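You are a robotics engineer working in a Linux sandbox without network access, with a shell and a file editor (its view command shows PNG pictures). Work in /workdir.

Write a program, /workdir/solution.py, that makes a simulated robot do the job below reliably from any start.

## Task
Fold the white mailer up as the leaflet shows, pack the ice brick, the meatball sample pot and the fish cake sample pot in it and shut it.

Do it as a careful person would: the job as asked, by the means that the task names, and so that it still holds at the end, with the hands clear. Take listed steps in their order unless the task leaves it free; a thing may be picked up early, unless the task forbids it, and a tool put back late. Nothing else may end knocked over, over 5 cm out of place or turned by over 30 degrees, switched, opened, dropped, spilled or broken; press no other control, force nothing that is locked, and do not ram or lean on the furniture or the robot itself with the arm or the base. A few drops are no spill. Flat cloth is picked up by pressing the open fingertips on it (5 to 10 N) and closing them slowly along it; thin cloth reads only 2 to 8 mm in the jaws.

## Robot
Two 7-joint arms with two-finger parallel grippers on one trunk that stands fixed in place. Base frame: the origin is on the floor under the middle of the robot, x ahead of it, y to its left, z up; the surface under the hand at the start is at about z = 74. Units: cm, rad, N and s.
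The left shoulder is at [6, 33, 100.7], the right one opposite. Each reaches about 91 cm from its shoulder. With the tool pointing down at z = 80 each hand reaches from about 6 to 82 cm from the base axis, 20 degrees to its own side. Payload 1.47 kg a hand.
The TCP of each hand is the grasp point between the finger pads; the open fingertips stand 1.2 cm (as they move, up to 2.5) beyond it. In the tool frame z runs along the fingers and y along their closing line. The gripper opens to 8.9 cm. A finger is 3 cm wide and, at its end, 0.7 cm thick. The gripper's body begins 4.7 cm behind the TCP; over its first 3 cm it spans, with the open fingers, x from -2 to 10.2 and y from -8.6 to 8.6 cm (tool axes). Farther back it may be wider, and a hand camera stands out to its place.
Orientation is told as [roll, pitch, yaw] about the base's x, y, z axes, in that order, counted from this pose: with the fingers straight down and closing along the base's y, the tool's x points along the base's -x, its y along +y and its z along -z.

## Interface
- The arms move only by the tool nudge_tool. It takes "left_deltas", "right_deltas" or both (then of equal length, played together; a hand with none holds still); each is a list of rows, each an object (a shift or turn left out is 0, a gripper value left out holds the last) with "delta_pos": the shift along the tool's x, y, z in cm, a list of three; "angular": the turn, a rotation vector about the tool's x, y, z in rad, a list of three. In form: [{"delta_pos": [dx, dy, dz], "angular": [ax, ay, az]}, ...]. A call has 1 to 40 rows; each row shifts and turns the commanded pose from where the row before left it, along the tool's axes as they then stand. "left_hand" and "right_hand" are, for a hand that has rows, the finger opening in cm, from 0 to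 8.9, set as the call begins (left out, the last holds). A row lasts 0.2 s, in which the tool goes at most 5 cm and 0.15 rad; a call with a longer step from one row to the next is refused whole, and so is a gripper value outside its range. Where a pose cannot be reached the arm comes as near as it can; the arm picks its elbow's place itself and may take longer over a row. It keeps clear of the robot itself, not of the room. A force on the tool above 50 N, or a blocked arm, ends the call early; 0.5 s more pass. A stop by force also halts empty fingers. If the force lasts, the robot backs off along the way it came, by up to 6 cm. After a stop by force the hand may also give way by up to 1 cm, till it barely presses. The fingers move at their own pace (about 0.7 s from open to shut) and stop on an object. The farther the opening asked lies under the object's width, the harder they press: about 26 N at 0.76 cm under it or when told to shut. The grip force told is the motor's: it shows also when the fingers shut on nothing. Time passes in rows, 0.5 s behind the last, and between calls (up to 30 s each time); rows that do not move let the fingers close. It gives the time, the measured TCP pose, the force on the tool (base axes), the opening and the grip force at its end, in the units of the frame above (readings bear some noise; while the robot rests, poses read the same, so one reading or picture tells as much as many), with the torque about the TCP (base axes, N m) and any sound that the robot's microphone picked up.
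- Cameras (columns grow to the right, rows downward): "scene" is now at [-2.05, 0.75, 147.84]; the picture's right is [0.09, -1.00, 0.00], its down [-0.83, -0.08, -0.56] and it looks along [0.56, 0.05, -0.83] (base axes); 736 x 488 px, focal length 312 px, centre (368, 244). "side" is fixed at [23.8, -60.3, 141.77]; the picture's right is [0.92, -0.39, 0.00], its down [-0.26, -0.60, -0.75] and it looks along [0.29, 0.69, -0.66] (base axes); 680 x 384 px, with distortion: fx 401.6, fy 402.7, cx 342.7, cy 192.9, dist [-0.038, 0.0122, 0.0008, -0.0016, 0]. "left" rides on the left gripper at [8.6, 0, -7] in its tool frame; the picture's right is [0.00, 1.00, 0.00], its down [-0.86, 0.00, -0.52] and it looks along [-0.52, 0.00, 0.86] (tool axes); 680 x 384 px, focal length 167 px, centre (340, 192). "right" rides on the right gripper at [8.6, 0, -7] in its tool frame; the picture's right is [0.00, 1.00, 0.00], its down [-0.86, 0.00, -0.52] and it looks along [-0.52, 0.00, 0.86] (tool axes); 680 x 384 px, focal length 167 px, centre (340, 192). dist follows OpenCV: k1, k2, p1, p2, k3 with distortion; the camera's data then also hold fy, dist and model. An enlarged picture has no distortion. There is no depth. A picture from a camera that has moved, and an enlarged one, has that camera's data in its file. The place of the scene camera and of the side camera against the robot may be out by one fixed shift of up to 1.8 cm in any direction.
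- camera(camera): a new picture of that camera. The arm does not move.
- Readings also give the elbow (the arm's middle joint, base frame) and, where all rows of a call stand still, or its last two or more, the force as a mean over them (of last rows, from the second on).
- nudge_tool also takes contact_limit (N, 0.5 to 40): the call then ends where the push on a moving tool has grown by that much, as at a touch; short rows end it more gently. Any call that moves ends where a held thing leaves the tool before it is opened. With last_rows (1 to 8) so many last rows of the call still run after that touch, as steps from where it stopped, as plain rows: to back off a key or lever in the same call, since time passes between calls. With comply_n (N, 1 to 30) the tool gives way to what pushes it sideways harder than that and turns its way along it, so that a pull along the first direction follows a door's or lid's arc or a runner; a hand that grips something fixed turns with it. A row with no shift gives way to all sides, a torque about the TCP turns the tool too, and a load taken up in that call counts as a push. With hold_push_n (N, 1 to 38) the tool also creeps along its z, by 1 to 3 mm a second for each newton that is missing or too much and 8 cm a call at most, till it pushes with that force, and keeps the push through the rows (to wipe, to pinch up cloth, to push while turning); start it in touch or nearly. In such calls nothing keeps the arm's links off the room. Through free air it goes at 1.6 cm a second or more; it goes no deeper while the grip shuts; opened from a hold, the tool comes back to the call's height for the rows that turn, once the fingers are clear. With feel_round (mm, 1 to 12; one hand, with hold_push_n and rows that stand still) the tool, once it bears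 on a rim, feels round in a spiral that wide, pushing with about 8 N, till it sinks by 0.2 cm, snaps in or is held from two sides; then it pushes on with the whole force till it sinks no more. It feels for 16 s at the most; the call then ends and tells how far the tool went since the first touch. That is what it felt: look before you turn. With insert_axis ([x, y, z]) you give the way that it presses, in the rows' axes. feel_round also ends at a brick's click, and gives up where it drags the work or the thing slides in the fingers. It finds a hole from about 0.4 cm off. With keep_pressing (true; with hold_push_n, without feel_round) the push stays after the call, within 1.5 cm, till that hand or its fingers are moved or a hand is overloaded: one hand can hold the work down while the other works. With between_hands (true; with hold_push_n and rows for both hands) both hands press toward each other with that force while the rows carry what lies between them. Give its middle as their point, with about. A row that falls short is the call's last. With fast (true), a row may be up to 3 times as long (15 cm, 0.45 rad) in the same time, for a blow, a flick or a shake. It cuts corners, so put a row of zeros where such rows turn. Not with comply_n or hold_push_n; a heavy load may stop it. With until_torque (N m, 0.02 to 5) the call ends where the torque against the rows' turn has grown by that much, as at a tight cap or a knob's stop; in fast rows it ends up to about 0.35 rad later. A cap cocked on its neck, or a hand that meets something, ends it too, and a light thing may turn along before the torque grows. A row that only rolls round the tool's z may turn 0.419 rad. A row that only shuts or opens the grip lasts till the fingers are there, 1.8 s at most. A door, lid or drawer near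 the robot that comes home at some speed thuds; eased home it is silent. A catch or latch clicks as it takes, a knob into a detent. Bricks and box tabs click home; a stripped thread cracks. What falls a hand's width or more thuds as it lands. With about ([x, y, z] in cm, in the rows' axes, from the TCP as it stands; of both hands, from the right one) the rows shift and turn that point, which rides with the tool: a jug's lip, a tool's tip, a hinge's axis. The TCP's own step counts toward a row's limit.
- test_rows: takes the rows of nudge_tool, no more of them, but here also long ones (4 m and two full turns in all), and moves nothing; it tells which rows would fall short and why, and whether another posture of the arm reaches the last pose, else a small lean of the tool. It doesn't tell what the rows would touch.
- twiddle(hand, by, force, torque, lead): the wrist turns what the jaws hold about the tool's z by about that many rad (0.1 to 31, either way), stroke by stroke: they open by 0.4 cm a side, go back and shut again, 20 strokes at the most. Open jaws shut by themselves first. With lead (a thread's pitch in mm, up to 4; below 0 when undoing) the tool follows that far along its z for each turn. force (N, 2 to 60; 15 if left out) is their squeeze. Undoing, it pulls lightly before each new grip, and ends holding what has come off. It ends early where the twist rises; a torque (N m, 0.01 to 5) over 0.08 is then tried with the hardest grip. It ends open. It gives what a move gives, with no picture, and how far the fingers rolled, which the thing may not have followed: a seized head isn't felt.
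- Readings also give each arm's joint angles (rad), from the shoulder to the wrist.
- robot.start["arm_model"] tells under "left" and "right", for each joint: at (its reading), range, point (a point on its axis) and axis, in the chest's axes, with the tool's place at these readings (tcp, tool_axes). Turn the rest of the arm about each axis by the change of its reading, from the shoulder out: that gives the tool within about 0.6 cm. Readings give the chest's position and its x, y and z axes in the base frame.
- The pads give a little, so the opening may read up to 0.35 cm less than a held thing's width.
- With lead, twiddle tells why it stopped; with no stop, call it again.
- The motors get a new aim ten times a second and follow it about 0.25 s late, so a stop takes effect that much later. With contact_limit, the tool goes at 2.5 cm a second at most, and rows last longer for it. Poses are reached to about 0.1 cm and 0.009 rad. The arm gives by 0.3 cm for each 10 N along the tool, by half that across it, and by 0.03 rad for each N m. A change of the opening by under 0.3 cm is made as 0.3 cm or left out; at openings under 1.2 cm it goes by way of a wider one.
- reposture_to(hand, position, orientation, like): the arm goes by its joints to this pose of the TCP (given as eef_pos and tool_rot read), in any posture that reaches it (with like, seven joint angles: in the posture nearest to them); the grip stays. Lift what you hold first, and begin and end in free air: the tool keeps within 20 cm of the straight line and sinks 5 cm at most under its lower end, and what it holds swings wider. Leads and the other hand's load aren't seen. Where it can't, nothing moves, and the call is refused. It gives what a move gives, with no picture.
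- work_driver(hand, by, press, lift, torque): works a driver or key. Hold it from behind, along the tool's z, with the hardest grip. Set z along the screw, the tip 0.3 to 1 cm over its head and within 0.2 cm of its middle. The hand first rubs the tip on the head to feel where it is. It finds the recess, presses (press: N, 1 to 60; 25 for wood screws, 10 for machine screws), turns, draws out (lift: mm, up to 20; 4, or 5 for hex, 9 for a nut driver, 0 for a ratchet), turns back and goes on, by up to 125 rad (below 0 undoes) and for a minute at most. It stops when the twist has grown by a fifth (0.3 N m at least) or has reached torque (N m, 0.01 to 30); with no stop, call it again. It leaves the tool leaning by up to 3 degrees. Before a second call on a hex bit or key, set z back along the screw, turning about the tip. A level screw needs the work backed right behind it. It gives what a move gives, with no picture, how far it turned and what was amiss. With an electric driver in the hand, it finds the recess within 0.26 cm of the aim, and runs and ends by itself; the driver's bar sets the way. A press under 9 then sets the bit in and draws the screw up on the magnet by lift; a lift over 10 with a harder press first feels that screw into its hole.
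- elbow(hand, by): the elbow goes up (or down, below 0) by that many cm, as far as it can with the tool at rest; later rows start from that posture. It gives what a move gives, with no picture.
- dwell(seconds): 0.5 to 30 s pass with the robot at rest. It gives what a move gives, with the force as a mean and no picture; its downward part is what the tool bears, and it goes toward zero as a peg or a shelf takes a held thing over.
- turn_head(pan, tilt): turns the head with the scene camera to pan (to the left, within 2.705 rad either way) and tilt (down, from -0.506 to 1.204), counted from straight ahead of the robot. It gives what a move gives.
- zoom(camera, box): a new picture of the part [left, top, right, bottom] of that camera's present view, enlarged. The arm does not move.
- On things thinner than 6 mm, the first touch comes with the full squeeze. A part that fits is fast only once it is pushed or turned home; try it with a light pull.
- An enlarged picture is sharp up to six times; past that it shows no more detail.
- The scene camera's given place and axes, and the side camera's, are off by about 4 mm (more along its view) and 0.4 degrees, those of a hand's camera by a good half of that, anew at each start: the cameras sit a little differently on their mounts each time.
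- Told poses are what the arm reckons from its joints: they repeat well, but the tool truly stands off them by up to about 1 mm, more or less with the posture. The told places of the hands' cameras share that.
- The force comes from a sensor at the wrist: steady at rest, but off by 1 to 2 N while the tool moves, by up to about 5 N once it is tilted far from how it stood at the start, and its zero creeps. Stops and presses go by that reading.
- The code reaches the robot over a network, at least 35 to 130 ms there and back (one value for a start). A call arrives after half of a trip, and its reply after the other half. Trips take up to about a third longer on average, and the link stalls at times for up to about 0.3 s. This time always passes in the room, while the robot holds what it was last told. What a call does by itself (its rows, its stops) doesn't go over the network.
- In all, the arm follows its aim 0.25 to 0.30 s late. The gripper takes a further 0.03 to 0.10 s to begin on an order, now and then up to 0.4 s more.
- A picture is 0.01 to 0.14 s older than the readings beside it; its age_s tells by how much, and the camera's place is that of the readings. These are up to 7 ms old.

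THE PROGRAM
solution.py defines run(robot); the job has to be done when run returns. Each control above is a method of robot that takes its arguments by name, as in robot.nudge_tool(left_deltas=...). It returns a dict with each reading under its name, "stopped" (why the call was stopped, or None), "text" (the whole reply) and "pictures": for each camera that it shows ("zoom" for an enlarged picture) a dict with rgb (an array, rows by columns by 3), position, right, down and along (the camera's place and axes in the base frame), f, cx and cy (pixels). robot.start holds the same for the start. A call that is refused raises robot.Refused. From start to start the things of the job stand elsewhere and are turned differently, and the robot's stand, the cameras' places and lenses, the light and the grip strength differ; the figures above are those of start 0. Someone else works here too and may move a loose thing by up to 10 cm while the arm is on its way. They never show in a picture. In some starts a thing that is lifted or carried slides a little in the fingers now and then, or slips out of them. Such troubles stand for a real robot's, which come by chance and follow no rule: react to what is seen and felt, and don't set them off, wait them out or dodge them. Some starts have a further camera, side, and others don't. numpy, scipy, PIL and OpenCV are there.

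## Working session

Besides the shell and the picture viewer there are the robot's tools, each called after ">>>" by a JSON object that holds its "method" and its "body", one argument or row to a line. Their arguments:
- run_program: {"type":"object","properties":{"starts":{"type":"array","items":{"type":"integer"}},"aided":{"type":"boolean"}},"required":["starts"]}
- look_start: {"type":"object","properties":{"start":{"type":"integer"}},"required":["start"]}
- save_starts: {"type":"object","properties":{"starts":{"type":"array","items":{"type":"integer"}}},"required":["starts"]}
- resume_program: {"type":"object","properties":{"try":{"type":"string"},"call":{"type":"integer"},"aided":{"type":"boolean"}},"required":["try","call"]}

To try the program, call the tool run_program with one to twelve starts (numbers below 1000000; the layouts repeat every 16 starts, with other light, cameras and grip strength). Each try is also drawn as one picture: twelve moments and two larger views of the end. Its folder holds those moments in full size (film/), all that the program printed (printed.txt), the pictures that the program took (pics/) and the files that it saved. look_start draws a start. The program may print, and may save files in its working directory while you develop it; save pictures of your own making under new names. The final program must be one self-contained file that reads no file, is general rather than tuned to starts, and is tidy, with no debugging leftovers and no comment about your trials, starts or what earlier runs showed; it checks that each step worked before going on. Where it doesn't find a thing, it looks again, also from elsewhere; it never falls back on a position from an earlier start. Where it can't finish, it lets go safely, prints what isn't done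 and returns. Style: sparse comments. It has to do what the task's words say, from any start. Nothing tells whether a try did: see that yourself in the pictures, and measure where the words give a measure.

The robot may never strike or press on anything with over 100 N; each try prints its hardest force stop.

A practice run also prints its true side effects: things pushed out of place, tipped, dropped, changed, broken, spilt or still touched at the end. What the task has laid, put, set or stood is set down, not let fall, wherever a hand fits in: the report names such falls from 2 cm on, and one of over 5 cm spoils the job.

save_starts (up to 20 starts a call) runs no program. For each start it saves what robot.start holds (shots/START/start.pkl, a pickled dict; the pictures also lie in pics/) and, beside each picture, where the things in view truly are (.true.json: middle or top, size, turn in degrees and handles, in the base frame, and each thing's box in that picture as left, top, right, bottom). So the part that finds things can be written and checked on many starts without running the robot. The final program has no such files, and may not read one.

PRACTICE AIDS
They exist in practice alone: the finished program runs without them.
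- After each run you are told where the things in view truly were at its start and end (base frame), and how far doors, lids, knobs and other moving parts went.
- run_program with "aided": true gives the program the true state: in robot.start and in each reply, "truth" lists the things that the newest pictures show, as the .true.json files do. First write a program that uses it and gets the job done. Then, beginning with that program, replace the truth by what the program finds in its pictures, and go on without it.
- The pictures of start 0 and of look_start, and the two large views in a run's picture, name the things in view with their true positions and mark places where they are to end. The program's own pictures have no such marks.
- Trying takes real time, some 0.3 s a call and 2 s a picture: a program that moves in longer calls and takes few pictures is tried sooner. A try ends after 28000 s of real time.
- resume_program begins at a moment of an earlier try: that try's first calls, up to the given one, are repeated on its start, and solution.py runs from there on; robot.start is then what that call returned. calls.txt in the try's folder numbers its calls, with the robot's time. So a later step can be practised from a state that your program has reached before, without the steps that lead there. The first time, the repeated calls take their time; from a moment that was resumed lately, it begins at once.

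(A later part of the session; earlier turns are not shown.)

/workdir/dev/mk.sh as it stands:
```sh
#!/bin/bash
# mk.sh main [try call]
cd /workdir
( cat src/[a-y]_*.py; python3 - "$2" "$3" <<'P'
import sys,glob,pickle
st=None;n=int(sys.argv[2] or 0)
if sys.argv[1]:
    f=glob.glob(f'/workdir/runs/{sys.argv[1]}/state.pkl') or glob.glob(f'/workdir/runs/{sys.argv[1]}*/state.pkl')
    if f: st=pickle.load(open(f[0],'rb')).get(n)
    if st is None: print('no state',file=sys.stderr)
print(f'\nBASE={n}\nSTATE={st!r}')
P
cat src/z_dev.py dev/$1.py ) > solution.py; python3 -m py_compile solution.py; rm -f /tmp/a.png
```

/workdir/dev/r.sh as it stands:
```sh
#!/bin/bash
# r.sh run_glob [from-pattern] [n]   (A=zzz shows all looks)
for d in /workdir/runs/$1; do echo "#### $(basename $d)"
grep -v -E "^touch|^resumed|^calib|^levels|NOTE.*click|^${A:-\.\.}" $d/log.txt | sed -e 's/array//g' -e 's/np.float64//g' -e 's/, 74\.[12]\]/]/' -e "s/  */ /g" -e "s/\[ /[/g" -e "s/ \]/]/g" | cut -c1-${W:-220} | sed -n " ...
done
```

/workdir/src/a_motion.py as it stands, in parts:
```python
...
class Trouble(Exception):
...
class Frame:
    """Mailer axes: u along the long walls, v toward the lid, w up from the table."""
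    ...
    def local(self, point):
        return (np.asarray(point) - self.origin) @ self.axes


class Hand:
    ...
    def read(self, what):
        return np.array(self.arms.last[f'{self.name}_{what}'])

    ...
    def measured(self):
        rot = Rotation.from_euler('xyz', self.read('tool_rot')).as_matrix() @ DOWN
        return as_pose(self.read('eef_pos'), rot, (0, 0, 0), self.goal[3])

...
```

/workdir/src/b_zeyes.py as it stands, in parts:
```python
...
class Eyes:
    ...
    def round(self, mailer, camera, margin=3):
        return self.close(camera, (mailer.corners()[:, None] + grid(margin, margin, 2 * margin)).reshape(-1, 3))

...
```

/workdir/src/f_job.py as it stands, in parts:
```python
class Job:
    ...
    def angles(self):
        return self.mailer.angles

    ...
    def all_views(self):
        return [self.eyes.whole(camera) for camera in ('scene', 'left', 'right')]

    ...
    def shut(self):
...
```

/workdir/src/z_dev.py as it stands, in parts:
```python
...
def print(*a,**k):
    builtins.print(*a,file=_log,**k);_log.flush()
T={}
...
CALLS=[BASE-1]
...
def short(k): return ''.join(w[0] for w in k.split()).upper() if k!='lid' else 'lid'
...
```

>>> {"method": "run_program", "body": {
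  "starts": [5016,3032],
  "aided": true
}}

```text
start 5016: the program ran to its end; ended at 907 s after 521 calls; force stops 0; side effects: none; picture: runs/094_start5016/film.png
truly, at the start (base frame, cm): white mailer middle [51.5, 2.0, 74.1], turned 57.0 degrees; ice brick middle [62.5, -19.9, 75.0], turned -37.0 degrees; white mailer inside top [51.1, 2.2, 74.3], turned 57.0 degrees; meatball sample pot middle [67.3, 25.5, 75.1], turned 176.0 degrees; fish cake sample pot middle [41.1, 28.0, 75.1], turned 156.0 degrees; white mailer left wall top middle [43.4, -10.7, 74.1], turned to -0.0 degrees (shut 90.0, open 0.0); white mailer left inner wall middle [41.9, -13.1, 74.1], turned to 0.0 degrees (shut 90.0, open 0.0); white mailer left outer wall middle [45.0, -8.2, 74.1], turned to -0.0 degrees (shut 90.0, open 0.0); white mailer left front ear middle [51.9, -11.6, 74.1], turned to -0.0 degrees (shut 90.0, open 0.0); white mailer left back ear middle [39.0, -3.4, 74.1], turned to 0.0 degrees (shut 90.0, open 0.0); white mailer right lid wing middle [43.8, 18.8, 74.1], turned to 0.0 degrees (shut 90.0, open 0.0); white mailer right back ear middle [51.0, 15.5, 74.1], turned to 0.0 degrees (shut 90.0, open 0.0); white mailer right inner wall middle [61.1, 17.0, 74.1], turned to 0.0 degrees (shut 90.0, open 0.0); white mailer right wall top middle [59.5, 14.6, 74.1], turned to -0.0 degrees (shut 90.0, open 0.0); white mailer front wall middle [58.0, -2.2, 74.1], turned to 0.0 degrees (shut 90.0, open 0.0); white mailer right outer wall middle [57.9, 12.1, 74.1], turned to -0.0 degrees (shut 90.0, open 0.0)
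truly, at the end (base frame, cm): white mailer middle [46.7, -0.6, 74.1], turned 90.0 degrees; ice brick middle [46.5, -4.7, 75.3], turned -89.0 degrees; white mailer inside top [46.3, -0.6, 74.3], turned 90.0 degrees; meatball sample pot middle [44.0, 1.2, 75.4], turned -135.0 degrees; fish cake sample pot middle [48.0, 3.4, 75.4], turned 156.0 degrees; white mailer left wall top middle [46.7, -9.6, 79.5], turned to 89.1 degrees (shut 90.0, open 0.0); white mailer right wall top middle [46.8, 8.4, 79.5], turned to 89.4 degrees (shut 90.0, open 0.0); white mailer left back ear middle [43.9, -9.6, 76.6], turned to 89.4 degrees (shut 90.0, open 0.0); white mailer left outer wall middle [46.7, -10.0, 76.8], turned to 89.5 degrees (shut 90.0, open 0.0); white mailer left inner wall middle [46.7, -9.3, 76.9], turned to 90.1 degrees (shut 90.0, open 0.0); white mailer left lid wing middle [46.7, -8.7, 77.3], turned to 94.5 degrees (shut 90.0, open 0.0); white mailer right back ear middle [43.9, 8.4, 76.6], turned to 89.4 degrees (shut 90.0, open 0.0); white mailer right outer wall middle [46.8, 8.7, 76.8], turned to 89.5 degrees (shut 90.0, open 0.0); white mailer left front ear middle [49.7, -9.6, 76.7], turned to 89.4 degrees (shut 90.0, open 0.0); white mailer right inner wall middle [46.8, 8.0, 76.9], turned to 89.8 degrees (shut 90.0, open 0.0); white mailer right lid wing middle [46.7, 7.5, 77.3], turned to 93.7 degrees (shut 90.0, open 0.0)
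truly, parts that move: white mailer left wall top turns from 90 (shut) to 0 (open) degrees: -0 at the start, -0 to 99.1 on the way, 89.1 at the end; white mailer left inner wall turns from 90 (shut) to 0 (open) degrees: 0 at the start, 0 to 103.1 on the way, 90.1 at the end; white mailer left outer wall turns from 90 (shut) to 0 (open) degrees: -0 at the start, -0 to 90.5 on the way, 89.5 at the end; white mailer left front ear turns from 90 (shut) to 0 (open) degrees: -0 at the start, -0 to 160.8 on the way, 89.4 at the end; white mailer left back ear turns from 90 (shut) to 0 (open) degrees: 0 at the start, -27.3 to 151.5 on the way, 89.4 at the end; white mailer right lid wing turns from 90 (shut) to 0 (open) degrees: 0 at the start, 0 to 158 on the way, 93.7 at the end; white mailer right back ear turns from 90 (shut) to 0 (open) degrees: 0 at the start, -27.3 to 156.6 on the way, 89.4 at the end; white mailer right inner wall turns from 90 (shut) to 0 (open) degrees: 0 at the start, 0 to 108.4 on the way, 89.8 at the end

start 3032: the program ran to its end; ended at 888 s after 528 calls; force stops 0; side effects: none; picture: runs/094_start3032/film.png
truly, at the start (base frame, cm): white mailer middle [51.5, 2.0, 74.1], turned 57.0 degrees; ice brick middle [62.5, -19.9, 75.0], turned -37.0 degrees; white mailer inside top [51.1, 2.2, 74.3], turned 57.0 degrees; meatball sample pot middle [67.2, 25.5, 75.1], turned 176.0 degrees; fish cake sample pot middle [41.1, 28.1, 75.1], turned 156.0 degrees; white mailer left inner wall middle [41.9, -13.1, 74.1], turned to 0.0 degrees (shut 90.0, open 0.0); white mailer left wall top middle [43.4, -10.7, 74.1], turned to -0.0 degrees (shut 90.0, open 0.0); white mailer left outer wall middle [45.0, -8.1,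 74.1], turned to -0.0 degrees (shut 90.0, open 0.0); white mailer right lid wing middle [43.8, 18.8, 74.1], turned to 0.0 degrees (shut 90.0, open 0.0); white mailer left front ear middle [51.9, -11.6, 74.1], turned to -0.0 degrees (shut 90.0, open 0.0); white mailer lid middle [38.4, 10.3, 74.1], turned to -0.0 degrees (shut 90.0, open 0.0); white mailer right back ear middle [51.0, 15.6, 74.1], turned to 0.0 degrees (shut 90.0, open 0.0); white mailer left back ear middle [39.0, -3.4, 74.1], turned to 0.0 degrees (shut 90.0, open 0.0); white mailer tuck flap middle [32.3, 14.2, 74.1], turned to -0.0 degrees (shut 90.0, open 0.0); white mailer back wall middle [44.9, 6.2, 74.1], turned to -0.0 degrees (shut 90.0, open 0.0); white mailer right outer wall middle [57.9, 12.1, 74.1], turned to -0.0 degrees (shut 90.0, open 0.0)
truly, at the end (base frame, cm): white mailer middle [49.2, 6.0, 74.1], turned 99.0 degrees; ice brick middle [48.7, 1.1, 75.3], turned -81.0 degrees; white mailer inside top [48.8, 5.9, 74.3], turned 99.0 degrees; meatball sample pot middle [46.3, 6.9, 75.4], turned -128.0 degrees; fish cake sample pot middle [45.7, 11.4, 75.4], turned -153.0 degrees; white mailer right wall top middle [47.9, 14.9, 79.5], turned to 87.9 degrees (shut 90.0, open 0.0); white mailer right outer wall middle [47.8, 15.2, 76.8], turned to 89.5 degrees (shut 90.0, open 0.0); white mailer right back ear middle [45.0, 14.4, 76.6], turned to 89.4 degrees (shut 90.0, open 0.0); white mailer right lid wing middle [47.9, 14.1, 77.3], turned to 88.8 degrees (shut 90.0, open 0.0); white mailer right inner wall middle [47.9, 14.5, 76.9], turned to 91.3 degrees (shut 90.0, open 0.0); white mailer right front ear middle [50.8, 15.3, 76.7], turned to 89.4 degrees (shut 90.0, open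 0.0); white mailer lid middle [49.2, 6.0, 79.2], turned to 91.0 degrees (shut 90.0, open 0.0); white mailer back wall middle [44.2, 5.2, 76.8], turned to 91.4 degrees (shut 90.0, open 0.0); white mailer tuck flap middle [54.0, 6.7, 76.7], turned to 88.5 degrees (shut 90.0, open 0.0); white mailer left wall top middle [50.5, -3.0, 79.5], turned to 86.7 degrees (shut 90.0, open 0.0); white mailer front wall middle [54.3, 6.7, 76.8], turned to 89.0 degrees (shut 90.0, open 0.0)
truly, parts that move: white mailer left inner wall turns from 90 (shut) to 0 (open) degrees: 0 at the start, 0 to 108.6 on the way, 92.5 at the end; white mailer left wall top turns from 90 (shut) to 0 (open) degrees: -0 at the start, -0 to 99.3 on the way, 86.7 at the end; white mailer left outer wall turns from 90 (shut) to 0 (open) degrees: -0 at the start, -0 to 90.5 on the way, 89.5 at the end; white mailer right lid wing turns from 90 (shut) to 0 (open) degrees: 0 at the start, 0 to 158.2 on the way, 88.8 at the end; white mailer left front ear turns from 90 (shut) to 0 (open) degrees: -0 at the start, -0 to 153.4 on the way, 89.4 at the end; white mailer lid turns from 90 (shut) to 0 (open) degrees: -0 at the start, -7.6 to 91 on the way, 91 at the end; white mailer right back ear turns from 90 (shut) to 0 (open) degrees: 0 at the start, -24.8 to 158.9 on the way, 89.4 at the end; white mailer left back ear turns from 90 (shut) to 0 (open) degrees: 0 at the start, -24.8 to 157 on the way, 89.4 at the end
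```

```bash
cd /workdir && A=zzz W=260 dev/r.sh '094_start5016' 'lid_flaps' ; A=zzz W=260 dev/r.sh '094_start3032' 'ice_brick'
```

```text
#### 094_start5016
== lid_flaps:440 
.. 444 look [46.5 -0.84] 90.6 q=0.53 err [-0. -0.04] -0.4 lid=-1(1?)[3/12] TF=3(0?)[74/96] RLW=-2(0)[34/60] LLW=2(0)[36/60] 
.. 450 look [46.57 -0.76] 90.6 q=0.61 err [-0.03 0.04] -0.4 lid=-2(-0)[3/8] 
.. 459 look [46.68 -0.77] 90.4 q=0.72 err [-0.02 0.03] 0.4 TF=75(74)[86/89] 
460 SING left 9.4 [0.22 0.54 -0.53 2.45 1.39 1.87 -2.99]
.. 467 look [46.59 -0.73] 90.9 q=0.73 err [-0.01 -0.03] -0.1 RLW=92(94)[31/34] 
!! 482 look [46.38 -0.68] 91.3 q=0.66 err [-0.12 0.02] 0.3 LLW=90(95)[27/34] 
485 flaps L [-0. 0. -0.] w1.41 R [-0. -2. 0.] lid=1 TF=74 LLW=95 RLW=94 [46.5, -0.7] 91.0 [15.17 -3. 16.72] [170.6 -90. -1.]
== lid:485 
.. 489 look [46.48 -0.75] 91.1 q=0.69 err [-0.02 -0.05] 0.1 lid=2(1?)[15/38] TF=74(74?)[140/146] 
493 hold L [0. 0. 0.] w1.41 R [1. -1. 15.] lid=1 TF=74 LLW=95 RLW=94 [46.5, -0.7] 91.0 [21.03 -3.71 17.86] [181.3 -0. 0.1]
.. 495 look [46.52 -0.73] 91.1 q=0.77 err [0.02 -0.03] 0.1 lid=2(1)[14/36] 
498 lid 45 L [-2. 1. 3.] w8.87 R [1. -0. 15.] lid=40 TF=74 LLW=95 RLW=94 [46.6, -0.7] 91.0 [-0.03 -3.52 9.45] [271. 0.3 -9.8]
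503 lid 54 L [2. 1. 4.] w4.20 R [0. -1. 15.] lid=50 TF=108 LLW=94 RLW=94 [46.7, -0.6] 90.0 [-0.1 -1.58 9.21] [270.9 0. -2.6]
504 lid 63 L [1. 1. 4.] w4.20 R [1. -1. 15.] lid=58 TF=109 LLW=94 RLW=94 [46.7, -0.6] 90.0 [-0.12 -2.03 8.13] [271. -0. 6.6]
505 lid 70 L [2. 0. 4.] w4.20 R [1. -1. 15.] lid=65 TF=110 LLW=94 RLW=94 [46.6, -0.6] 90.0 [-0.13 -2.39 7.24] [271. -0.4 13.6]
506 lid 77 L [3. -0. 3.] w4.20 R [0. -1. 15.] lid=72 TF=109 LLW=94 RLW=94 [46.6, -0.6] 90.0 [-0.13 -2.56 6.32] [270.8 -0.4 20.6]
508 opened L [-2. 0. 2.] w7.12 R [0. -1. 15.] lid=73 TF=102 LLW=94 RLW=94 [46.7, -0.6] 90.0 [-0.02 -3.77 5.8] [270.8 -0.3 10.1]
509 opened 2 L [-0. 1. 2.] w7.09 R [-0. -1. 0.] lid=73 TF=102 LLW=94 RLW=94 [46.7, -0.6] 90.0 [-0.04 -3.86 5.79] [270.9 -0.4 10.]
510 lid 82 L [-0. 1. 3.] w7.09 R [-0. -1. 0.] lid=79 TF=99 LLW=94 RLW=94 [46.7, -0.6] 90.0 [-0.07 -4.18 5.87] [271. 0.1 0.]
511 lid 87 L [-0. 0. 3.] w7.09 R [-0. -1. 0.] lid=83 TF=96 LLW=94 RLW=94 [46.7, -0.6] 90.0 [-0.09 -4.26 5.44] [271. 0. -0.]
512 lid 90 L [-2. 0. 4.] w7.12 R [-0. -1. 0.] lid=86 TF=93 LLW=94 RLW=94 [46.7, -0.6] 90.0 [-0.12 -4.31 5.17] [270.9 -0. 0.1]
513 lid 93 L [-1. -0. 2.] w7.09 R [0. -1. 0.] lid=91 TF=89 LLW=94 RLW=94 [46.7, -0.6] 90.0 [-0.02 -4.48 4.72] [271. 0.1 0.]
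514 lid 95 L [-2. 0. 5.] w7.12 R [-0. -1. 0.] lid=91 TF=88 LLW=94 RLW=94 [46.7, -0.6] 90.0 [-0.02 -4.54 4.65] [271. 0.1 0.2]
515 released L [-0. 0. -0.] w7.05 R [-0. -1. 0.] lid=91 TF=88 LLW=94 RLW=94 [46.7, -0.6] 90.0 [0.08 -4.6 12.41] [271. 0.2 -0.2]
.. 519 look [46.81 -0.7] 89.9 q=0.70 err [0.11 -0.1] -0.1 lid=92(91?)[101/120] TF=83(88?)[41/64] 
DONE 907.2
#### 094_start3032
== ice_brick:343 
.. 347 look [45.85 -0.09] 90.6 q=0.50 err [-0.05 -0.19] -0.4 
.. 350 spot ice (([62.4 , -20.06]), 53) ('err', ([-0.1 , -0.16]), -37.0)
.. 363 look [46.15 -0.47] 90.5 q=0.70 err [0.15 -0.07] 0.5 
.. 365 spot ice (([45.66, -4.68]), 1) ('err', ([-0.14, -0.08]), -90.0)
.. 365 spot ice (([45.66, -4.68]), 1) ('err', ([-0.14, -0.08]), -90.0)
.. 365 spot meat None None
.. 365 spot fish None None
packed [-4.2 0.54]
== sample_pot:365 
.. 369 look [45.9 -0.57] 90.2 q=0.50 err [-0.1 -0.17] 0.2 
.. 372 spot meat (([64.92, 34.06]), -76) ('err', ([0.12, 0.06]), 176.0)
.. 386 look [46.16 -0.37] 90.5 q=0.79 err [0.16 0.03] 0.5 
.. 388 spot ice (([45.75, -4.9]), 1) ('err', ([-0.05, -0.1]), -89.0)
.. 388 spot meat (([43.4 , 1.22]), 12) ('err', ([0. , 0.02]), -139.0)
.. 388 spot ice (([45.75, -4.9]), 1) ('err', ([-0.05, -0.1]), -89.0)
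.. 388 spot meat (([43.4 , 1.22]), 12) ('err', ([0. , 0.02]), -139.0)
.. 388 spot fish None None
packed [1.61 2.74]
== sample_pot:388 
.. 392 look [45.89 -0.59] 90.2 q=0.48 err [-0.11 -0.19] 0.2 
.. 395 spot fish (([40.87, 43.92]), -7) ('err', ([0.07, 0.02]), 156.0)
.. 409 look [46.16 -0.36] 90.6 q=0.83 err [0.16 0.04] 0.6 
.. 411 spot ice (([45.74, -4.86]), 2) ('err', ([-0.06, -0.06]), -89.0)
.. 411 spot meat (([43.4 , 1.22]), 1) ('err', ([-0. , 0.02]), -139.0)
.. 411 spot fish (([47.35, 3.53]), -32) ('err', ([0.05, 0.03]), 156.0)
.. 411 spot ice (([45.74, -4.86]), 2) ('err', ([-0.06, -0.06]), -89.0)
.. 411 spot meat (([43.4 , 1.22]), 1) ('err', ([-0. , 0.02]), -139.0)
.. 411 spot fish (([47.35, 3.53]), -32) ('err', ([0.05, 0.03]), 156.0)
packed [3.89 -1.23]
== lid_flaps:411 
.. 415 look [45.88 -0.5] 90.3 q=0.60 err [-0.12 -0.1] 0.3 lid=-2(1?)[4/12] TF=1(-0?)[56/96] RLW=-1(0)[36/60] LLW=2(0)[30/60] 
.. 421 look [45.71 -0.44] 90.2 q=0.65 err [-0.19 -0.04] 0.2 lid=-3(-0)[4/8] 
.. 430 look [45.87 -0.42] 90.2 q=0.71 err [-0.03 -0.02] 0.2 TF=75(74)[88/89] 
431 SING left 9.2 [0.27 0.55 -0.58 2.46 1.38 1.9 -3.]
432 SING left 9.0 [0.37 0.51 -0.53 2.51 1.52 1.83 -2.98]
.. 438 look [45.81 -0.48] 90.5 q=0.78 err [-0.09 -0.08] 0.5 RLW=92(94)[28/34] 
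446 SING right 10.0 [0.05 0.52 -0.4 2.44 1.3 1.82 -2.99]
.. 453 look [45.58 -0.45] 90.8 q=0.70 err [-0.22 -0.05] -0.2 LLW=93(95)[31/34] 
456 flaps L [-0. -4. 2.] w1.41 R [-1. 0. 0.] lid=1 TF=75 LLW=95 RLW=94 [45.8, -0.4] 91.0 [15.07 -3.04 16.62] [170.8 -90. -1.2]
== lid:456 
.. 460 look [45.7 -0.54] 90.8 q=0.71 err [-0.1 -0.14] -0.2 lid=2(1?)[18/38] TF=74(75)[143/146] 
463 hold L [-0. 0. -0.] w1.41 R [-0. 2. 15.] lid=1 TF=74 LLW=95 RLW=94 [45.8, -0.4] 91.0 [20.93 -3.88 17.81] [181. -0.2 -0.2]
.. 465 look [45.71 -0.48] 90.8 q=0.75 err [-0.09 -0.08] -0.2 lid=2(1)[15/36] 
468 lid 45 L [-0. 0. -0.] w8.89 R [0. 1. 2.] lid=2 TF=74 LLW=95 RLW=94 [49.6, 0.4] 91.0 [-0.83 0.28 9.19] [271. 0.3 -9.9]
473 lid 54 L [-1. 2. 7.] w4.52 R [0. 1. 2.] lid=-8 TF=95 LLW=94 RLW=94 [53.1, 0.6, 74.7] 91.0 [-1. 5.55 8.75] [271. -0.1 -2.5]
474 lid 63 L [-2. 3. 17.] w4.67 R [0. 1. 2.] lid=-8 TF=101 LLW=94 RLW=94 [53.2, 0.5] 91.0 [-0.97 4.98 8.96] [271.2 -0.8 6.5]
475 lid 70 L [-3. 4. 25.] w4.86 R [0. 1. 2.] lid=-2 TF=106 LLW=94 RLW=94 [53.2, 0.5] 91.0 [-1.01 4.6 8.52] [271. -1.1 13.3]
476 lid 77 L [0. 3. 29.] w5.02 R [0. 1. 2.] lid=7 TF=110 LLW=94 RLW=94 [53.2, 0.5] 91.0 [-0.99 4.11 7.92] [271. -1. 19.8]
478 opened L [3. 0. 16.] w6.95 R [1. 1. 2.] lid=37 TF=96 LLW=94 RLW=94 [52.9, 0.5, 75.7] 91.0 [-0.93 2.46 5.6] [271.1 -0.1 9.9]
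479 opened 2 L [1. 2. 16.] w6.95 R [-0. 1. 2.] lid=48 TF=87 LLW=94 RLW=94 [52.8, 0.5, 76.0] 91.0 [-0.94 2.58 4.81] [271. -0.2 9.9]
480 lid 82 L [-6. 2. 20.] w7.11 R [-0. 1. 2.] lid=48 TF=87 LLW=94 RLW=94 [53.0, 0.3, 76.6] 91.0 [-0.94 3.03 4.42] [270.8 -0.1 1.]
481 lid 87 L [-9. 4. 27.] w7.18 R [-0. 1. 2.] lid=50 TF=87 LLW=94 RLW=94 [53.1, 0.3, 76.6] 91.0 [-0.95 2.96 4.36] [270.7 -0.1 1.5]
482 lid 90 L [-10. 4. 32.] w7.26 R [-0. 1. 2.] lid=51 TF=87 LLW=94 RLW=94 [53.2, 0.3, 76.5] 91.0 [-1.01 2.98 4.39] [270.5 -0.1 1.7]
483 lid 93 L [-11. 5. 36.] w7.37 R [0. 1. 2.] lid=52 TF=87 LLW=94 RLW=94 [53.3, 0.3, 76.5] 91.0 [-1.03 2.99 4.33] [270.5 -0.1 2.]
484 lid 95 L [-12. 6. 38.] w7.41 R [-0. 1. 2.] lid=52 TF=87 LLW=94 RLW=94 [53.3, 0.3, 76.5] 91.0 [-1.04 2.88 4.31] [270.5 -0.1 2.3]
485 STOP stopped in row 2 (left hand): the held thing left the tool; the commanded pose is now the measured o
486 released L [0. 0. -1.] w6.88 R [0. 0. 2.] lid=16 TF=55 LLW=94 RLW=94 [53.8, 0.5, 74.6] 91.0 [-0.87 3.42 11.92] [271. 0.1 0.]
!! 496 look [48.96 5.85] 99.2 q=0.71 err [-0.04 -0.05] 0.2 lid=22(22)[12/34] TF=62(60)[66/67] 
500 hold L [0. 0. -0.] w6.88 R [2. 3. 15.] lid=22 TF=60 LLW=94 RLW=94 [49.0, 5.9] 99.0 [14.44 -2.68 17.9] [181. 0. -0.]
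.. 502 look [48.97 5.85] 99.4 q=0.73 err [-0.03 -0.05] 0.4 lid=19(22)[13/36] 
505 lid 45 L [-1. 0. 0.] w8.89 R [1. 1. 16.] lid=41 TF=60 LLW=94 RLW=94 [49.0, 5.9] 99.0 [-0.07 -3.55 9.35] [279.4 1.5 -9.7]
510 lid 54 L [2. 0. 3.] w4.14 R [0. 1. 16.] lid=50 TF=107 LLW=94 RLW=94 [49.1, 5.9] 99.0 [-0.08 -1.53 9.21] [279. 0.2 -2.8]
511 lid 63 L [2. 0. 3.] w4.14 R [0. 1. 16.] lid=59 TF=108 LLW=94 RLW=94 [49.1, 5.9] 99.0 [-0.07 -2.02 8.1] [279.4 -1. 6.2]
512 lid 70 L [2. 0. 3.] w4.14 R [0. 1. 16.] lid=66 TF=109 LLW=94 RLW=94 [49.0, 5.9] 99.0 [-0.1 -2.36 7.21] [279.2 -2.4 13.3]
513 lid 77 L [3. 0. 3.] w4.22 R [0. 1. 16.] lid=73 TF=108 LLW=94 RLW=94 [49.0, 5.9] 99.0 [-0.05 -2.54 6.26] [279.1 -3.2 20.3]
515 opened L [-2. -0. 2.] w7.07 R [0. 1. 16.] lid=72 TF=102 LLW=94 RLW=94 [49.1, 5.9] 99.0 [-0.02 -3.73 5.79] [279.1 -1.7 9.9]
516 opened 2 L [0. -0. 2.] w7.03 R [0. 1. 2.] lid=72 TF=102 LLW=94 RLW=94 [49.1, 6.0] 99.0 [-0.08 -3.86 5.77] [279.2 -1.8 9.9]
517 lid 82 L [0. 0. 2.] w7.03 R [0. 1. 2.] lid=78 TF=99 LLW=94 RLW=94 [49.2, 6.0] 99.0 [-0.04 -4.02 5.87] [279.3 0. -0.]
518 lid 87 L [-0. 0. 3.] w7.07 R [0. 1. 2.] lid=83 TF=96 LLW=94 RLW=89 [49.2, 6.0] 99.0 [-0.06 -4.13 5.38] [279.3 -0. 0.1]
519 lid 90 L [-1. 0. 4.] w7.07 R [0. 1. 2.] lid=86 TF=93 LLW=94 RLW=89 [49.2, 6.0] 99.0 [-0.06 -4.22 5.09] [279.3 -0. 0.2]
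520 lid 93 L [-2. 0. 4.] w7.07 R [0. 1. 2.] lid=89 TF=91 LLW=94 RLW=89 [49.2, 6.0] 99.0 [-0.11 -4.31 4.79] [279.3 -0. 0.2]
521 lid 95 L [-2. 1. 4.] w7.07 R [0. 1. 2.] lid=91 TF=88 LLW=94 RLW=89 [49.2, 6.0] 99.0 [-0.11 -4.43 4.6] [279.3 -0. 0.2]
522 released L [-0. 0. -0.] w7.03 R [0. 0. 2.] lid=91 TF=88 LLW=94 RLW=89 [49.2, 6.0] 99.0 [-0.13 -4.49 12.46] [279.3 -0.1 -0.2]
.. 526 look [49.19 5.78] 98.6 q=0.69 err [-0.01 -0.22] -0.4 lid=92(91?)[122/145] TF=84(88?)[29/60] 
DONE 888.2
```

View /workdir/runs/094_start3032/film.png

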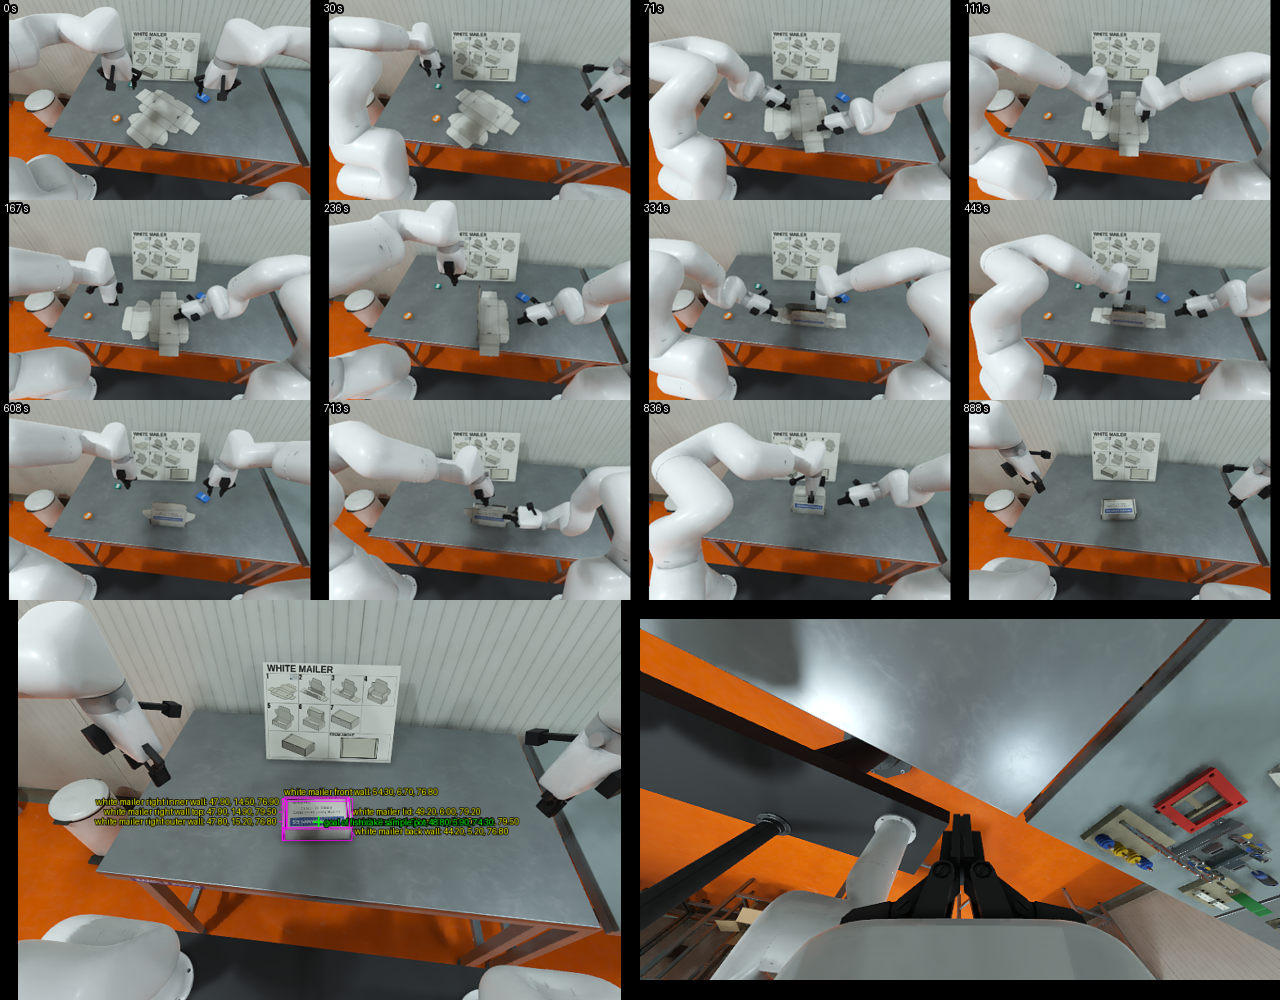

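```bash
cd /workdir && cat > dev/sh3.py <<'P'
VERBOSE=False;CHEAT=False;STOP=None
def sh(A,tag='',only=None):
    if 'lid' in T:
        m=T['white mailer'];F=Frame(*m['centre'],m['yaw'])
        print(CALLS[0],tag,'L',A.left.read('contact_force').round(0),'w%.2f'%A.left.width,'R',A.right.read('contact_force').round(0),' '.join('%s=%.0f%s'%(short(k),T[k]['now'],'' if T[k]['call']==CALLS[0] else '?') for k in('lid','tuck flap','left lid wing','right lid wing','front wall')),m['centre'],m['yaw'],'l',F.local(A.left.measured()[:3]).round(2),'r',F.local(A.right.measured()[:3]).round(2))
def main(J):
    A=J.arms
    for h in A.hands: h.goal=h.measured()
    J.all_views()
    m=T['white mailer'];J.mailer.frame=Frame(*m['centre'][:2],A.table,m['yaw'])
    J.creased.add('lid');J.angles.update(lid=91,tuck=88)
    sh(A,'start')
    N=[0]
    global shut_lid
    _sl=shut_lid
    def shut_lid(*a):
        N[0]+=1
        if N[0]>2: raise Trouble('enough')
        return _sl(*a)
    J.shut()
P
dev/mk.sh sh3 094_start5016 485
```

```text
(no output)
```

>>> {"method": "resume_program", "body": {
  "try": "093_start5016",
  "call": 506,
  "aided": true
}}

```text
start 5016: the program ran to its end; ended at 941 s after 39 calls; force stops 0; side effects: none; picture: runs/095_start5016/film.png
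truly, at the start (base frame, cm): white mailer middle [51.5, 2.0, 74.1], turned 57.0 degrees; ice brick middle [62.5, -19.9, 75.0], turned -37.0 degrees; white mailer inside top [51.1, 2.2, 74.3], turned 57.0 degrees; meatball sample pot middle [67.3, 25.5, 75.1], turned 176.0 degrees; fish cake sample pot middle [41.1, 28.0, 75.1], turned 156.0 degrees; white mailer left wall top middle [43.4, -10.7, 74.1], turned to -0.0 degrees (shut 90.0, open 0.0); white mailer left inner wall middle [41.9, -13.1, 74.1], turned to 0.0 degrees (shut 90.0, open 0.0); white mailer left outer wall middle [45.0, -8.2, 74.1], turned to -0.0 degrees (shut 90.0, open 0.0); white mailer left front ear middle [51.9, -11.6, 74.1], turned to -0.0 degrees (shut 90.0, open 0.0); white mailer left back ear middle [39.0, -3.4, 74.1], turned to 0.0 degrees (shut 90.0, open 0.0); white mailer right lid wing middle [43.8, 18.8, 74.1], turned to 0.0 degrees (shut 90.0, open 0.0); white mailer right back ear middle [51.0, 15.5, 74.1], turned to 0.0 degrees (shut 90.0, open 0.0); white mailer right inner wall middle [61.1, 17.0, 74.1], turned to 0.0 degrees (shut 90.0, open 0.0); white mailer right wall top middle [59.5, 14.6, 74.1], turned to -0.0 degrees (shut 90.0, open 0.0); white mailer front wall middle [58.0, -2.2, 74.1], turned to 0.0 degrees (shut 90.0, open 0.0); white mailer right outer wall middle [57.9, 12.1, 74.1], turned to -0.0 degrees (shut 90.0, open 0.0)
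truly, at the end (base frame, cm): white mailer middle [49.3, 0.5, 74.1], turned 90.0 degrees; ice brick middle [49.0, -4.1, 75.3], turned -89.0 degrees; white mailer inside top [48.9, 0.5, 74.3], turned 90.0 degrees; meatball sample pot middle [46.6, 2.3, 75.4], turned -154.0 degrees; fish cake sample pot middle [50.6, 4.6, 75.4], turned 156.0 degrees; white mailer right wall top middle [49.3, 9.5, 79.5], turned to 88.7 degrees (shut 90.0, open 0.0); white mailer left wall top middle [49.3, -8.5, 79.5], turned to 88.6 degrees (shut 90.0, open 0.0); white mailer right back ear middle [46.5, 9.5, 76.6], turned to 89.4 degrees (shut 90.0, open 0.0); white mailer right outer wall middle [49.3, 9.9, 76.8], turned to 89.5 degrees (shut 90.0, open 0.0); white mailer right inner wall middle [49.3, 9.2, 76.9], turned to 90.5 degrees (shut 90.0, open 0.0); white mailer right lid wing middle [49.3, 8.7, 77.3], turned to 90.9 degrees (shut 90.0, open 0.0); white mailer left back ear middle [46.4, -8.5, 76.6], turned to 89.4 degrees (shut 90.0, open 0.0); white mailer left outer wall middle [49.3, -8.8, 76.8], turned to 89.5 degrees (shut 90.0, open 0.0); white mailer right front ear middle [52.3, 9.5, 76.7], turned to 89.4 degrees (shut 90.0, open 0.0); white mailer left inner wall middle [49.3, -8.1, 76.9], turned to 90.7 degrees (shut 90.0, open 0.0); white mailer left lid wing middle [49.2, -7.6, 77.3], turned to 93.4 degrees (shut 90.0, open 0.0)
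truly, parts that move: white mailer left wall top turns from 90 (shut) to 0 (open) degrees: -0 at the start, -0 to 99.2 on the way, 88.6 at the end; white mailer left inner wall turns from 90 (shut) to 0 (open) degrees: 0 at the start, 0 to 108.9 on the way, 90.7 at the end; white mailer left outer wall turns from 90 (shut) to 0 (open) degrees: -0 at the start, -0 to 90.5 on the way, 89.5 at the end; white mailer left front ear turns from 90 (shut) to 0 (open) degrees: -0 at the start, -0 to 159.4 on the way, 89.4 at the end; white mailer left back ear turns from 90 (shut) to 0 (open) degrees: 0 at the start, -25.7 to 152 on the way, 89.4 at the end; white mailer right lid wing turns from 90 (shut) to 0 (open) degrees: 0 at the start, 0 to 154.5 on the way, 90.9 at the end; white mailer right back ear turns from 90 (shut) to 0 (open) degrees: 0 at the start, -25.7 to 157.1 on the way, 89.4 at the end; white mailer right inner wall turns from 90 (shut) to 0 (open) degrees: 0 at the start, 0 to 107.3 on the way, 90.5 at the end
```

```bash
cd /workdir && A=zzz W=260 dev/r.sh '095*'
```

```text
#### 095_start5016
488 start L [0. 0. -0.] w7.09 R [-0. -2. 0.] lid=1? TF=74 LLW=93 RLW=91 FW=90? [49.2, 0.5] 90.0 l [19.97 -1.11 17.92] r [-22.07 -1.45 17.88]
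!! 492 look [49.14 0.54] 90.3 q=0.67 err [-0.06 0.04] 0.3 lid=58(1?)[76/151] TF=85(74)[38/64] 
496 hold L [0. 0. 0.] w7.09 R [1. -0. 13.] lid=36 TF=74 LLW=93 RLW=91 FW=91 [49.2, 0.5] 90.0 l [21.05 -3.94 17.88] r [-8.55 -3.17 5.75]
!! 498 look [49.21 0.53] 90.2 q=0.59 err [0.01 0.03] 0.2 lid=59(36)[40/105] 
501 lid 45 L [-1. 1. 1.] w8.87 R [1. -0. 14.] lid=42 TF=74 LLW=93 RLW=91 FW=91 [49.2, 0.5] 90.0 l [0.04 -3.5 9.21] r [-8.58 -3.15 5.74]
502 tuck 60 5.5 -24 L [-1. 1. 0.] w5.53 R [0. -0. 14.] lid=42 TF=74 LLW=93 RLW=91 FW=91 [49.2, 0.6] 90.0 l [0.05 -1.53 10.58] r [-8.68 -3.14 5.74]
503 tuck 80 5.0 -18 L [1. 1. 1.] w5.04 R [0. -1. 14.] lid=44 TF=82 LLW=93 RLW=91 FW=91 [49.2, 0.6] 90.0 l [0.03 -1.4 10.33] r [-8.68 -3.14 5.74]
504 tuck 95 4.6 -14 L [2. 1. 2.] w4.60 R [0. -1. 14.] lid=45 TF=95 LLW=93 RLW=91 FW=91 [49.2, 0.5] 90.0 l [0.11 -1.18 10.18] r [-8.58 -3.14 5.74]
505 tuck 107 4.1 -11 L [3. 1. 3.] w4.16 R [0. -1. 14.] lid=46 TF=105 LLW=93 RLW=91 FW=91 [49.2, 0.5] 90.0 l [0.12 -1.04 10.11] r [-8.57 -3.13 5.74]
506 lid 54 L [2. 0. 2.] w4.16 R [-0. -1. 14.] lid=55 TF=106 LLW=93 RLW=91 FW=91 [49.2, 0.5] 90.0 l [0.16 -1.67 9.01] r [-8.59 -3.13 5.74]
507 lid 63 L [2. 0. 2.] w4.16 R [-0. -1. 14.] lid=62 TF=107 LLW=93 RLW=91 FW=91 [49.2, 0.5] 90.0 l [0.15 -2.14 7.96] r [-8.6 -3.12 5.73]
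508 lid 70 L [2. 1. 3.] w4.20 R [-0. -1. 14.] lid=68 TF=107 LLW=93 RLW=91 FW=91 [49.2, 0.5] 90.0 l [0.13 -2.37 7.09] r [-8.6 -3.12 5.73]
509 lid 77 L [1. 1. 5.] w4.20 R [-0. -1. 14.] lid=74 TF=107 LLW=93 RLW=91 FW=91 [49.2, 0.5] 90.0 l [0.13 -2.55 6.26] r [-8.6 -3.12 5.73]
511 opened L [-1. 1. 2.] w7.05 R [0. -1. 14.] lid=74 TF=101 LLW=93 RLW=91 FW=89 [49.2, 0.5] 90.0 l [0.14 -3.88 5.7] r [-8.6 -3.12 5.73]
512 opened 2 L [-1. 1. 2.] w7.05 R [-0. -1. 1.] lid=74 TF=101 LLW=93 RLW=91 FW=89 [49.2, 0.5] 90.0 l [0.12 -3.89 5.7] r [-13.54 -3.19 11.85]
513 lid 82 L [0. -0. 3.] w7.05 R [-0. -2. 1.] lid=79 TF=99 LLW=93 RLW=91 FW=89 [49.3, 0.5] 90.0 l [0.09 -4.14 5.87] r [-13.51 -3.09 11.83]
514 lid 87 L [0. 0. 3.] w7.05 R [-0. -1. 1.] lid=85 TF=95 LLW=93 RLW=91 FW=89 [49.3, 0.5] 90.0 l [0.12 -4.26 5.31] r [-13.51 -3.1 11.84]
515 lid 90 L [-2. 0. 3.] w7.05 R [-0. -1. 1.] lid=88 TF=92 LLW=93 RLW=91 FW=89 [49.3, 0.5] 90.0 l [0.1 -4.27 5.] r [-13.51 -3.1 11.84]
516 lid 93 L [-2. 0. 4.] w7.09 R [-0. -1. 1.] lid=90 TF=89 LLW=93 RLW=91 FW=89 [49.3, 0.5] 90.0 l [0.09 -4.43 4.76] r [-13.51 -3.09 11.84]
517 lid 95 L [-3. 1. 6.] w7.12 R [-0. -1. 1.] lid=91 TF=88 LLW=93 RLW=91 FW=89 [49.3, 0.5] 90.0 l [0.1 -4.5 4.62] r [-13.51 -3.09 11.84]
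518 released L [0. 0. 0.] w6.99 R [-1. -1. 1.] lid=91 TF=88 LLW=93 RLW=91 FW=89 [49.3, 0.5] 90.0 l [0.11 -4.49 12.31] r [-13.5 -3.1 11.83]
.. 522 look [49.31 0.46] 89.9 q=0.65 err [0.01 -0.04] -0.1 lid=92(91?)[99/120] TF=84(88?)[25/64] 
```

```bash
cd /workdir && cat > dev/peek.py <<'P'
exec(open('/dev/null').read())
P
sed -n '1,5p' dev/sh3.py > dev/peek.py; cat >> dev/peek.py <<'P'
def main(J):
    A=J.arms
    for h in A.hands: h.goal=h.measured()
    J.all_views()
    sh(A,'start');print(A.left.goal,A.right.goal,{k:(v['centre'],v.get('now'),v['call']) for k,v in T.items() if k in('lid','tuck flap','front wall','white mailer')})
P
dev/mk.sh peek 094_start5016 485
```

```text
(no output)
```

>>> {"method": "resume_program", "body": {
  "try": "093_start5016",
  "call": 523,
  "aided": true
}}

```text
start 5016: the program ran to its end; ended at 916 s after 3 calls; force stops 0; side effects: sample box lid is still touched; sample box flap is still touched; sample box left roll is still touched; picture: runs/096_start5016/film.png
truly, at the start (base frame, cm): white mailer middle [51.5, 2.0, 74.1], turned 57.0 degrees; ice brick middle [62.5, -19.9, 75.0], turned -37.0 degrees; white mailer inside top [51.1, 2.2, 74.3], turned 57.0 degrees; meatball sample pot middle [67.3, 25.5, 75.1], turned 176.0 degrees; fish cake sample pot middle [41.1, 28.0, 75.1], turned 156.0 degrees; white mailer left wall top middle [43.4, -10.7, 74.1], turned to -0.0 degrees (shut 90.0, open 0.0); white mailer left inner wall middle [41.9, -13.1, 74.1], turned to 0.0 degrees (shut 90.0, open 0.0); white mailer left outer wall middle [45.0, -8.2, 74.1], turned to -0.0 degrees (shut 90.0, open 0.0); white mailer left front ear middle [51.9, -11.6, 74.1], turned to -0.0 degrees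 (shut 90.0, open 0.0); white mailer left back ear middle [39.0, -3.4, 74.1], turned to 0.0 degrees (shut 90.0, open 0.0); white mailer right lid wing middle [43.8, 18.8, 74.1], turned to 0.0 degrees (shut 90.0, open 0.0); white mailer right back ear middle [51.0, 15.5, 74.1], turned to 0.0 degrees (shut 90.0, open 0.0); white mailer right inner wall middle [61.1, 17.0, 74.1], turned to 0.0 degrees (shut 90.0, open 0.0); white mailer right wall top middle [59.5, 14.6, 74.1], turned to -0.0 degrees (shut 90.0, open 0.0); white mailer front wall middle [58.0, -2.2, 74.1], turned to 0.0 degrees (shut 90.0, open 0.0); white mailer right outer wall middle [57.9, 12.1, 74.1], turned to -0.0 degrees (shut 90.0, open 0.0)
truly, at the end (base frame, cm): white mailer middle [49.2, 0.5, 74.1], turned 90.0 degrees; ice brick middle [49.0, -4.0, 75.3], turned -89.0 degrees; meatball sample pot middle [46.5, 2.3, 75.4], turned -154.0 degrees; white mailer tuck flap middle [53.6, 0.5, 81.8], turned to 102.4 degrees (shut 90.0, open 0.0); white mailer left lid wing middle [49.6, -7.6, 80.1], turned to 93.4 degrees (shut 90.0, open 0.0); white mailer left wall top middle [49.2, -8.5, 79.5], turned to 88.5 degrees (shut 90.0, open 0.0); white mailer lid middle [48.6, 0.5, 81.7], turned to 61.4 degrees (shut 90.0, open 0.0); white mailer left outer wall middle [49.2, -8.8, 76.8], turned to 89.5 degrees (shut 90.0, open 0.0); white mailer front wall middle [54.3, 0.5, 76.8], turned to 90.5 degrees (shut 90.0, open 0.0); white mailer right lid wing middle [49.5, 8.7, 80.1], turned to 91.0 degrees (shut 90.0, open 0.0); white mailer right wall top middle [49.2, 9.6, 79.5], turned to 88.8 degrees (shut 90.0, open 0.0); white mailer back wall middle [44.1, 0.5, 76.8], turned to 91.5 degrees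 (shut 90.0, open 0.0); white mailer right inner wall middle [49.2, 9.2, 76.9], turned to 90.5 degrees (shut 90.0, open 0.0); white mailer right outer wall middle [49.2, 9.9, 76.8], turned to 89.5 degrees (shut 90.0, open 0.0); leaflet middle [84.6, 5.8, 87.3], turned -86.0 degrees
truly, parts that move: white mailer left wall top turns from 90 (shut) to 0 (open) degrees: -0 at the start, -0 to 88.5 on the way, 88.5 at the end; white mailer left inner wall turns from 90 (shut) to 0 (open) degrees: 0 at the start, 0 to 90.7 on the way, 90.7 at the end; white mailer left outer wall turns from 90 (shut) to 0 (open) degrees: -0 at the start, -0 to 89.5 on the way, 89.5 at the end; white mailer left front ear turns from 90 (shut) to 0 (open) degrees: -0 at the start, -0 to -0 on the way, -0 at the end; white mailer left back ear turns from 90 (shut) to 0 (open) degrees: 0 at the start, 0 to 0 on the way, 0 at the end; white mailer right lid wing turns from 90 (shut) to 0 (open) degrees: 0 at the start, 0 to 91 on the way, 91 at the end; white mailer right back ear turns from 90 (shut) to 0 (open) degrees: 0 at the start, 0 to 0 on the way, 0 at the end; white mailer right inner wall turns from 90 (shut) to 0 (open) degrees: 0 at the start, 0 to 90.5 on the way, 90.5 at the end
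```

```bash
cd /workdir && A=zzz W=460 dev/r.sh '096*'; ls runs/096*/pics
```

```text
#### 096_start5016
488 start L [-5. 4. 22.] w4.60 R [0. -1. 14.] lid=61 TF=102 LLW=93 RLW=91 FW=90 [49.2, 0.5] 90.0 l [0.02 -2.62 7.31] r [-8.63 -3.26 5.73]
[51.82 0.52 81.41 270.18 -0.3 20.97] [52.46 -8.13 79.83 -179.03 55.64 0.13] {'white mailer': ([49.2, 0.5], None, 488), 'front wall': ([54.3, 0.5, 76.8], 90.5, 488), 'lid': ([48.6, 0.5, 81.7], 61.4, 488), 'tuck flap': ([53.6, 0.5, 81.8], 102.4, 488)}
580_scene.json
580_scene.png
581_left.json
581_left.png
582_right.json
582_right.png
```

>>> {"method": "resume_program", "body": {
  "try": "093_start5016",
  "call": 520,
  "aided": true
}}

```text
start 5016: the program ran to its end; ended at 911 s after 3 calls; force stops 0; side effects: sample box flap is still touched; sample box left roll is still touched; picture: runs/097_start5016/film.png
truly, at the start (base frame, cm): white mailer middle [51.5, 2.0, 74.1], turned 57.0 degrees; ice brick middle [62.5, -19.9, 75.0], turned -37.0 degrees; white mailer inside top [51.1, 2.2, 74.3], turned 57.0 degrees; meatball sample pot middle [67.3, 25.5, 75.1], turned 176.0 degrees; fish cake sample pot middle [41.1, 28.0, 75.1], turned 156.0 degrees; white mailer left wall top middle [43.4, -10.7, 74.1], turned to -0.0 degrees (shut 90.0, open 0.0); white mailer left inner wall middle [41.9, -13.1, 74.1], turned to 0.0 degrees (shut 90.0, open 0.0); white mailer left outer wall middle [45.0, -8.2, 74.1], turned to -0.0 degrees (shut 90.0, open 0.0); white mailer left front ear middle [51.9, -11.6, 74.1], turned to -0.0 degrees (shut 90.0, open 0.0); white mailer left back ear middle [39.0, -3.4, 74.1], turned to 0.0 degrees (shut 90.0, open 0.0); white mailer right lid wing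 middle [43.8, 18.8, 74.1], turned to 0.0 degrees (shut 90.0, open 0.0); white mailer right back ear middle [51.0, 15.5, 74.1], turned to 0.0 degrees (shut 90.0, open 0.0); white mailer right inner wall middle [61.1, 17.0, 74.1], turned to 0.0 degrees (shut 90.0, open 0.0); white mailer right wall top middle [59.5, 14.6, 74.1], turned to -0.0 degrees (shut 90.0, open 0.0); white mailer front wall middle [58.0, -2.2, 74.1], turned to 0.0 degrees (shut 90.0, open 0.0); white mailer right outer wall middle [57.9, 12.1, 74.1], turned to -0.0 degrees (shut 90.0, open 0.0)
truly, at the end (base frame, cm): white mailer middle [49.2, 0.5, 74.1], turned 90.0 degrees; ice brick middle [49.0, -4.0, 75.3], turned -89.0 degrees; meatball sample pot middle [46.5, 2.3, 75.4], turned -154.0 degrees; fish cake sample pot middle [50.5, 4.6, 75.4], turned 156.0 degrees; white mailer tuck flap middle [53.2, 0.6, 83.1], turned to 99.5 degrees (shut 90.0, open 0.0); white mailer left wall top middle [49.2, -8.5, 79.5], turned to 88.5 degrees (shut 90.0, open 0.0); white mailer left lid wing middle [49.3, -7.5, 80.8], turned to 93.4 degrees (shut 90.0, open 0.0); white mailer lid middle [48.1, 0.5, 82.3], turned to 54.8 degrees (shut 90.0, open 0.0); white mailer left outer wall middle [49.2, -8.8, 76.8], turned to 89.5 degrees (shut 90.0, open 0.0); white mailer front wall middle [54.3, 0.6, 76.8], turned to 90.6 degrees (shut 90.0, open 0.0); white mailer right lid wing middle [49.3, 8.7, 80.8], turned to 91.0 degrees (shut 90.0, open 0.0); white mailer right wall top middle [49.2, 9.6, 79.5], turned to 88.8 degrees (shut 90.0, open 0.0); white mailer back wall middle [44.0, 0.5, 76.8], turned to 90.1 degrees (shut 90.0, open 0.0); white mailer right inner wall middle [49.2, 9.2, 76.9], turned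 to 90.4 degrees (shut 90.0, open 0.0); white mailer right outer wall middle [49.2, 9.9, 76.8], turned to 89.5 degrees (shut 90.0, open 0.0); leaflet middle [84.6, 5.8, 87.3], turned -86.0 degrees
truly, parts that move: white mailer left wall top turns from 90 (shut) to 0 (open) degrees: -0 at the start, -0 to 88.5 on the way, 88.5 at the end; white mailer left inner wall turns from 90 (shut) to 0 (open) degrees: 0 at the start, 0 to 90.7 on the way, 90.7 at the end; white mailer left outer wall turns from 90 (shut) to 0 (open) degrees: -0 at the start, -0 to 89.5 on the way, 89.5 at the end; white mailer left front ear turns from 90 (shut) to 0 (open) degrees: -0 at the start, -0 to -0 on the way, -0 at the end; white mailer left back ear turns from 90 (shut) to 0 (open) degrees: 0 at the start, 0 to 0 on the way, 0 at the end; white mailer right lid wing turns from 90 (shut) to 0 (open) degrees: 0 at the start, 0 to 91 on the way, 91 at the end; white mailer right back ear turns from 90 (shut) to 0 (open) degrees: 0 at the start, 0 to 0 on the way, 0 at the end; white mailer right inner wall turns from 90 (shut) to 0 (open) degrees: 0 at the start, 0 to 90.4 on the way, 90.4 at the end
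```

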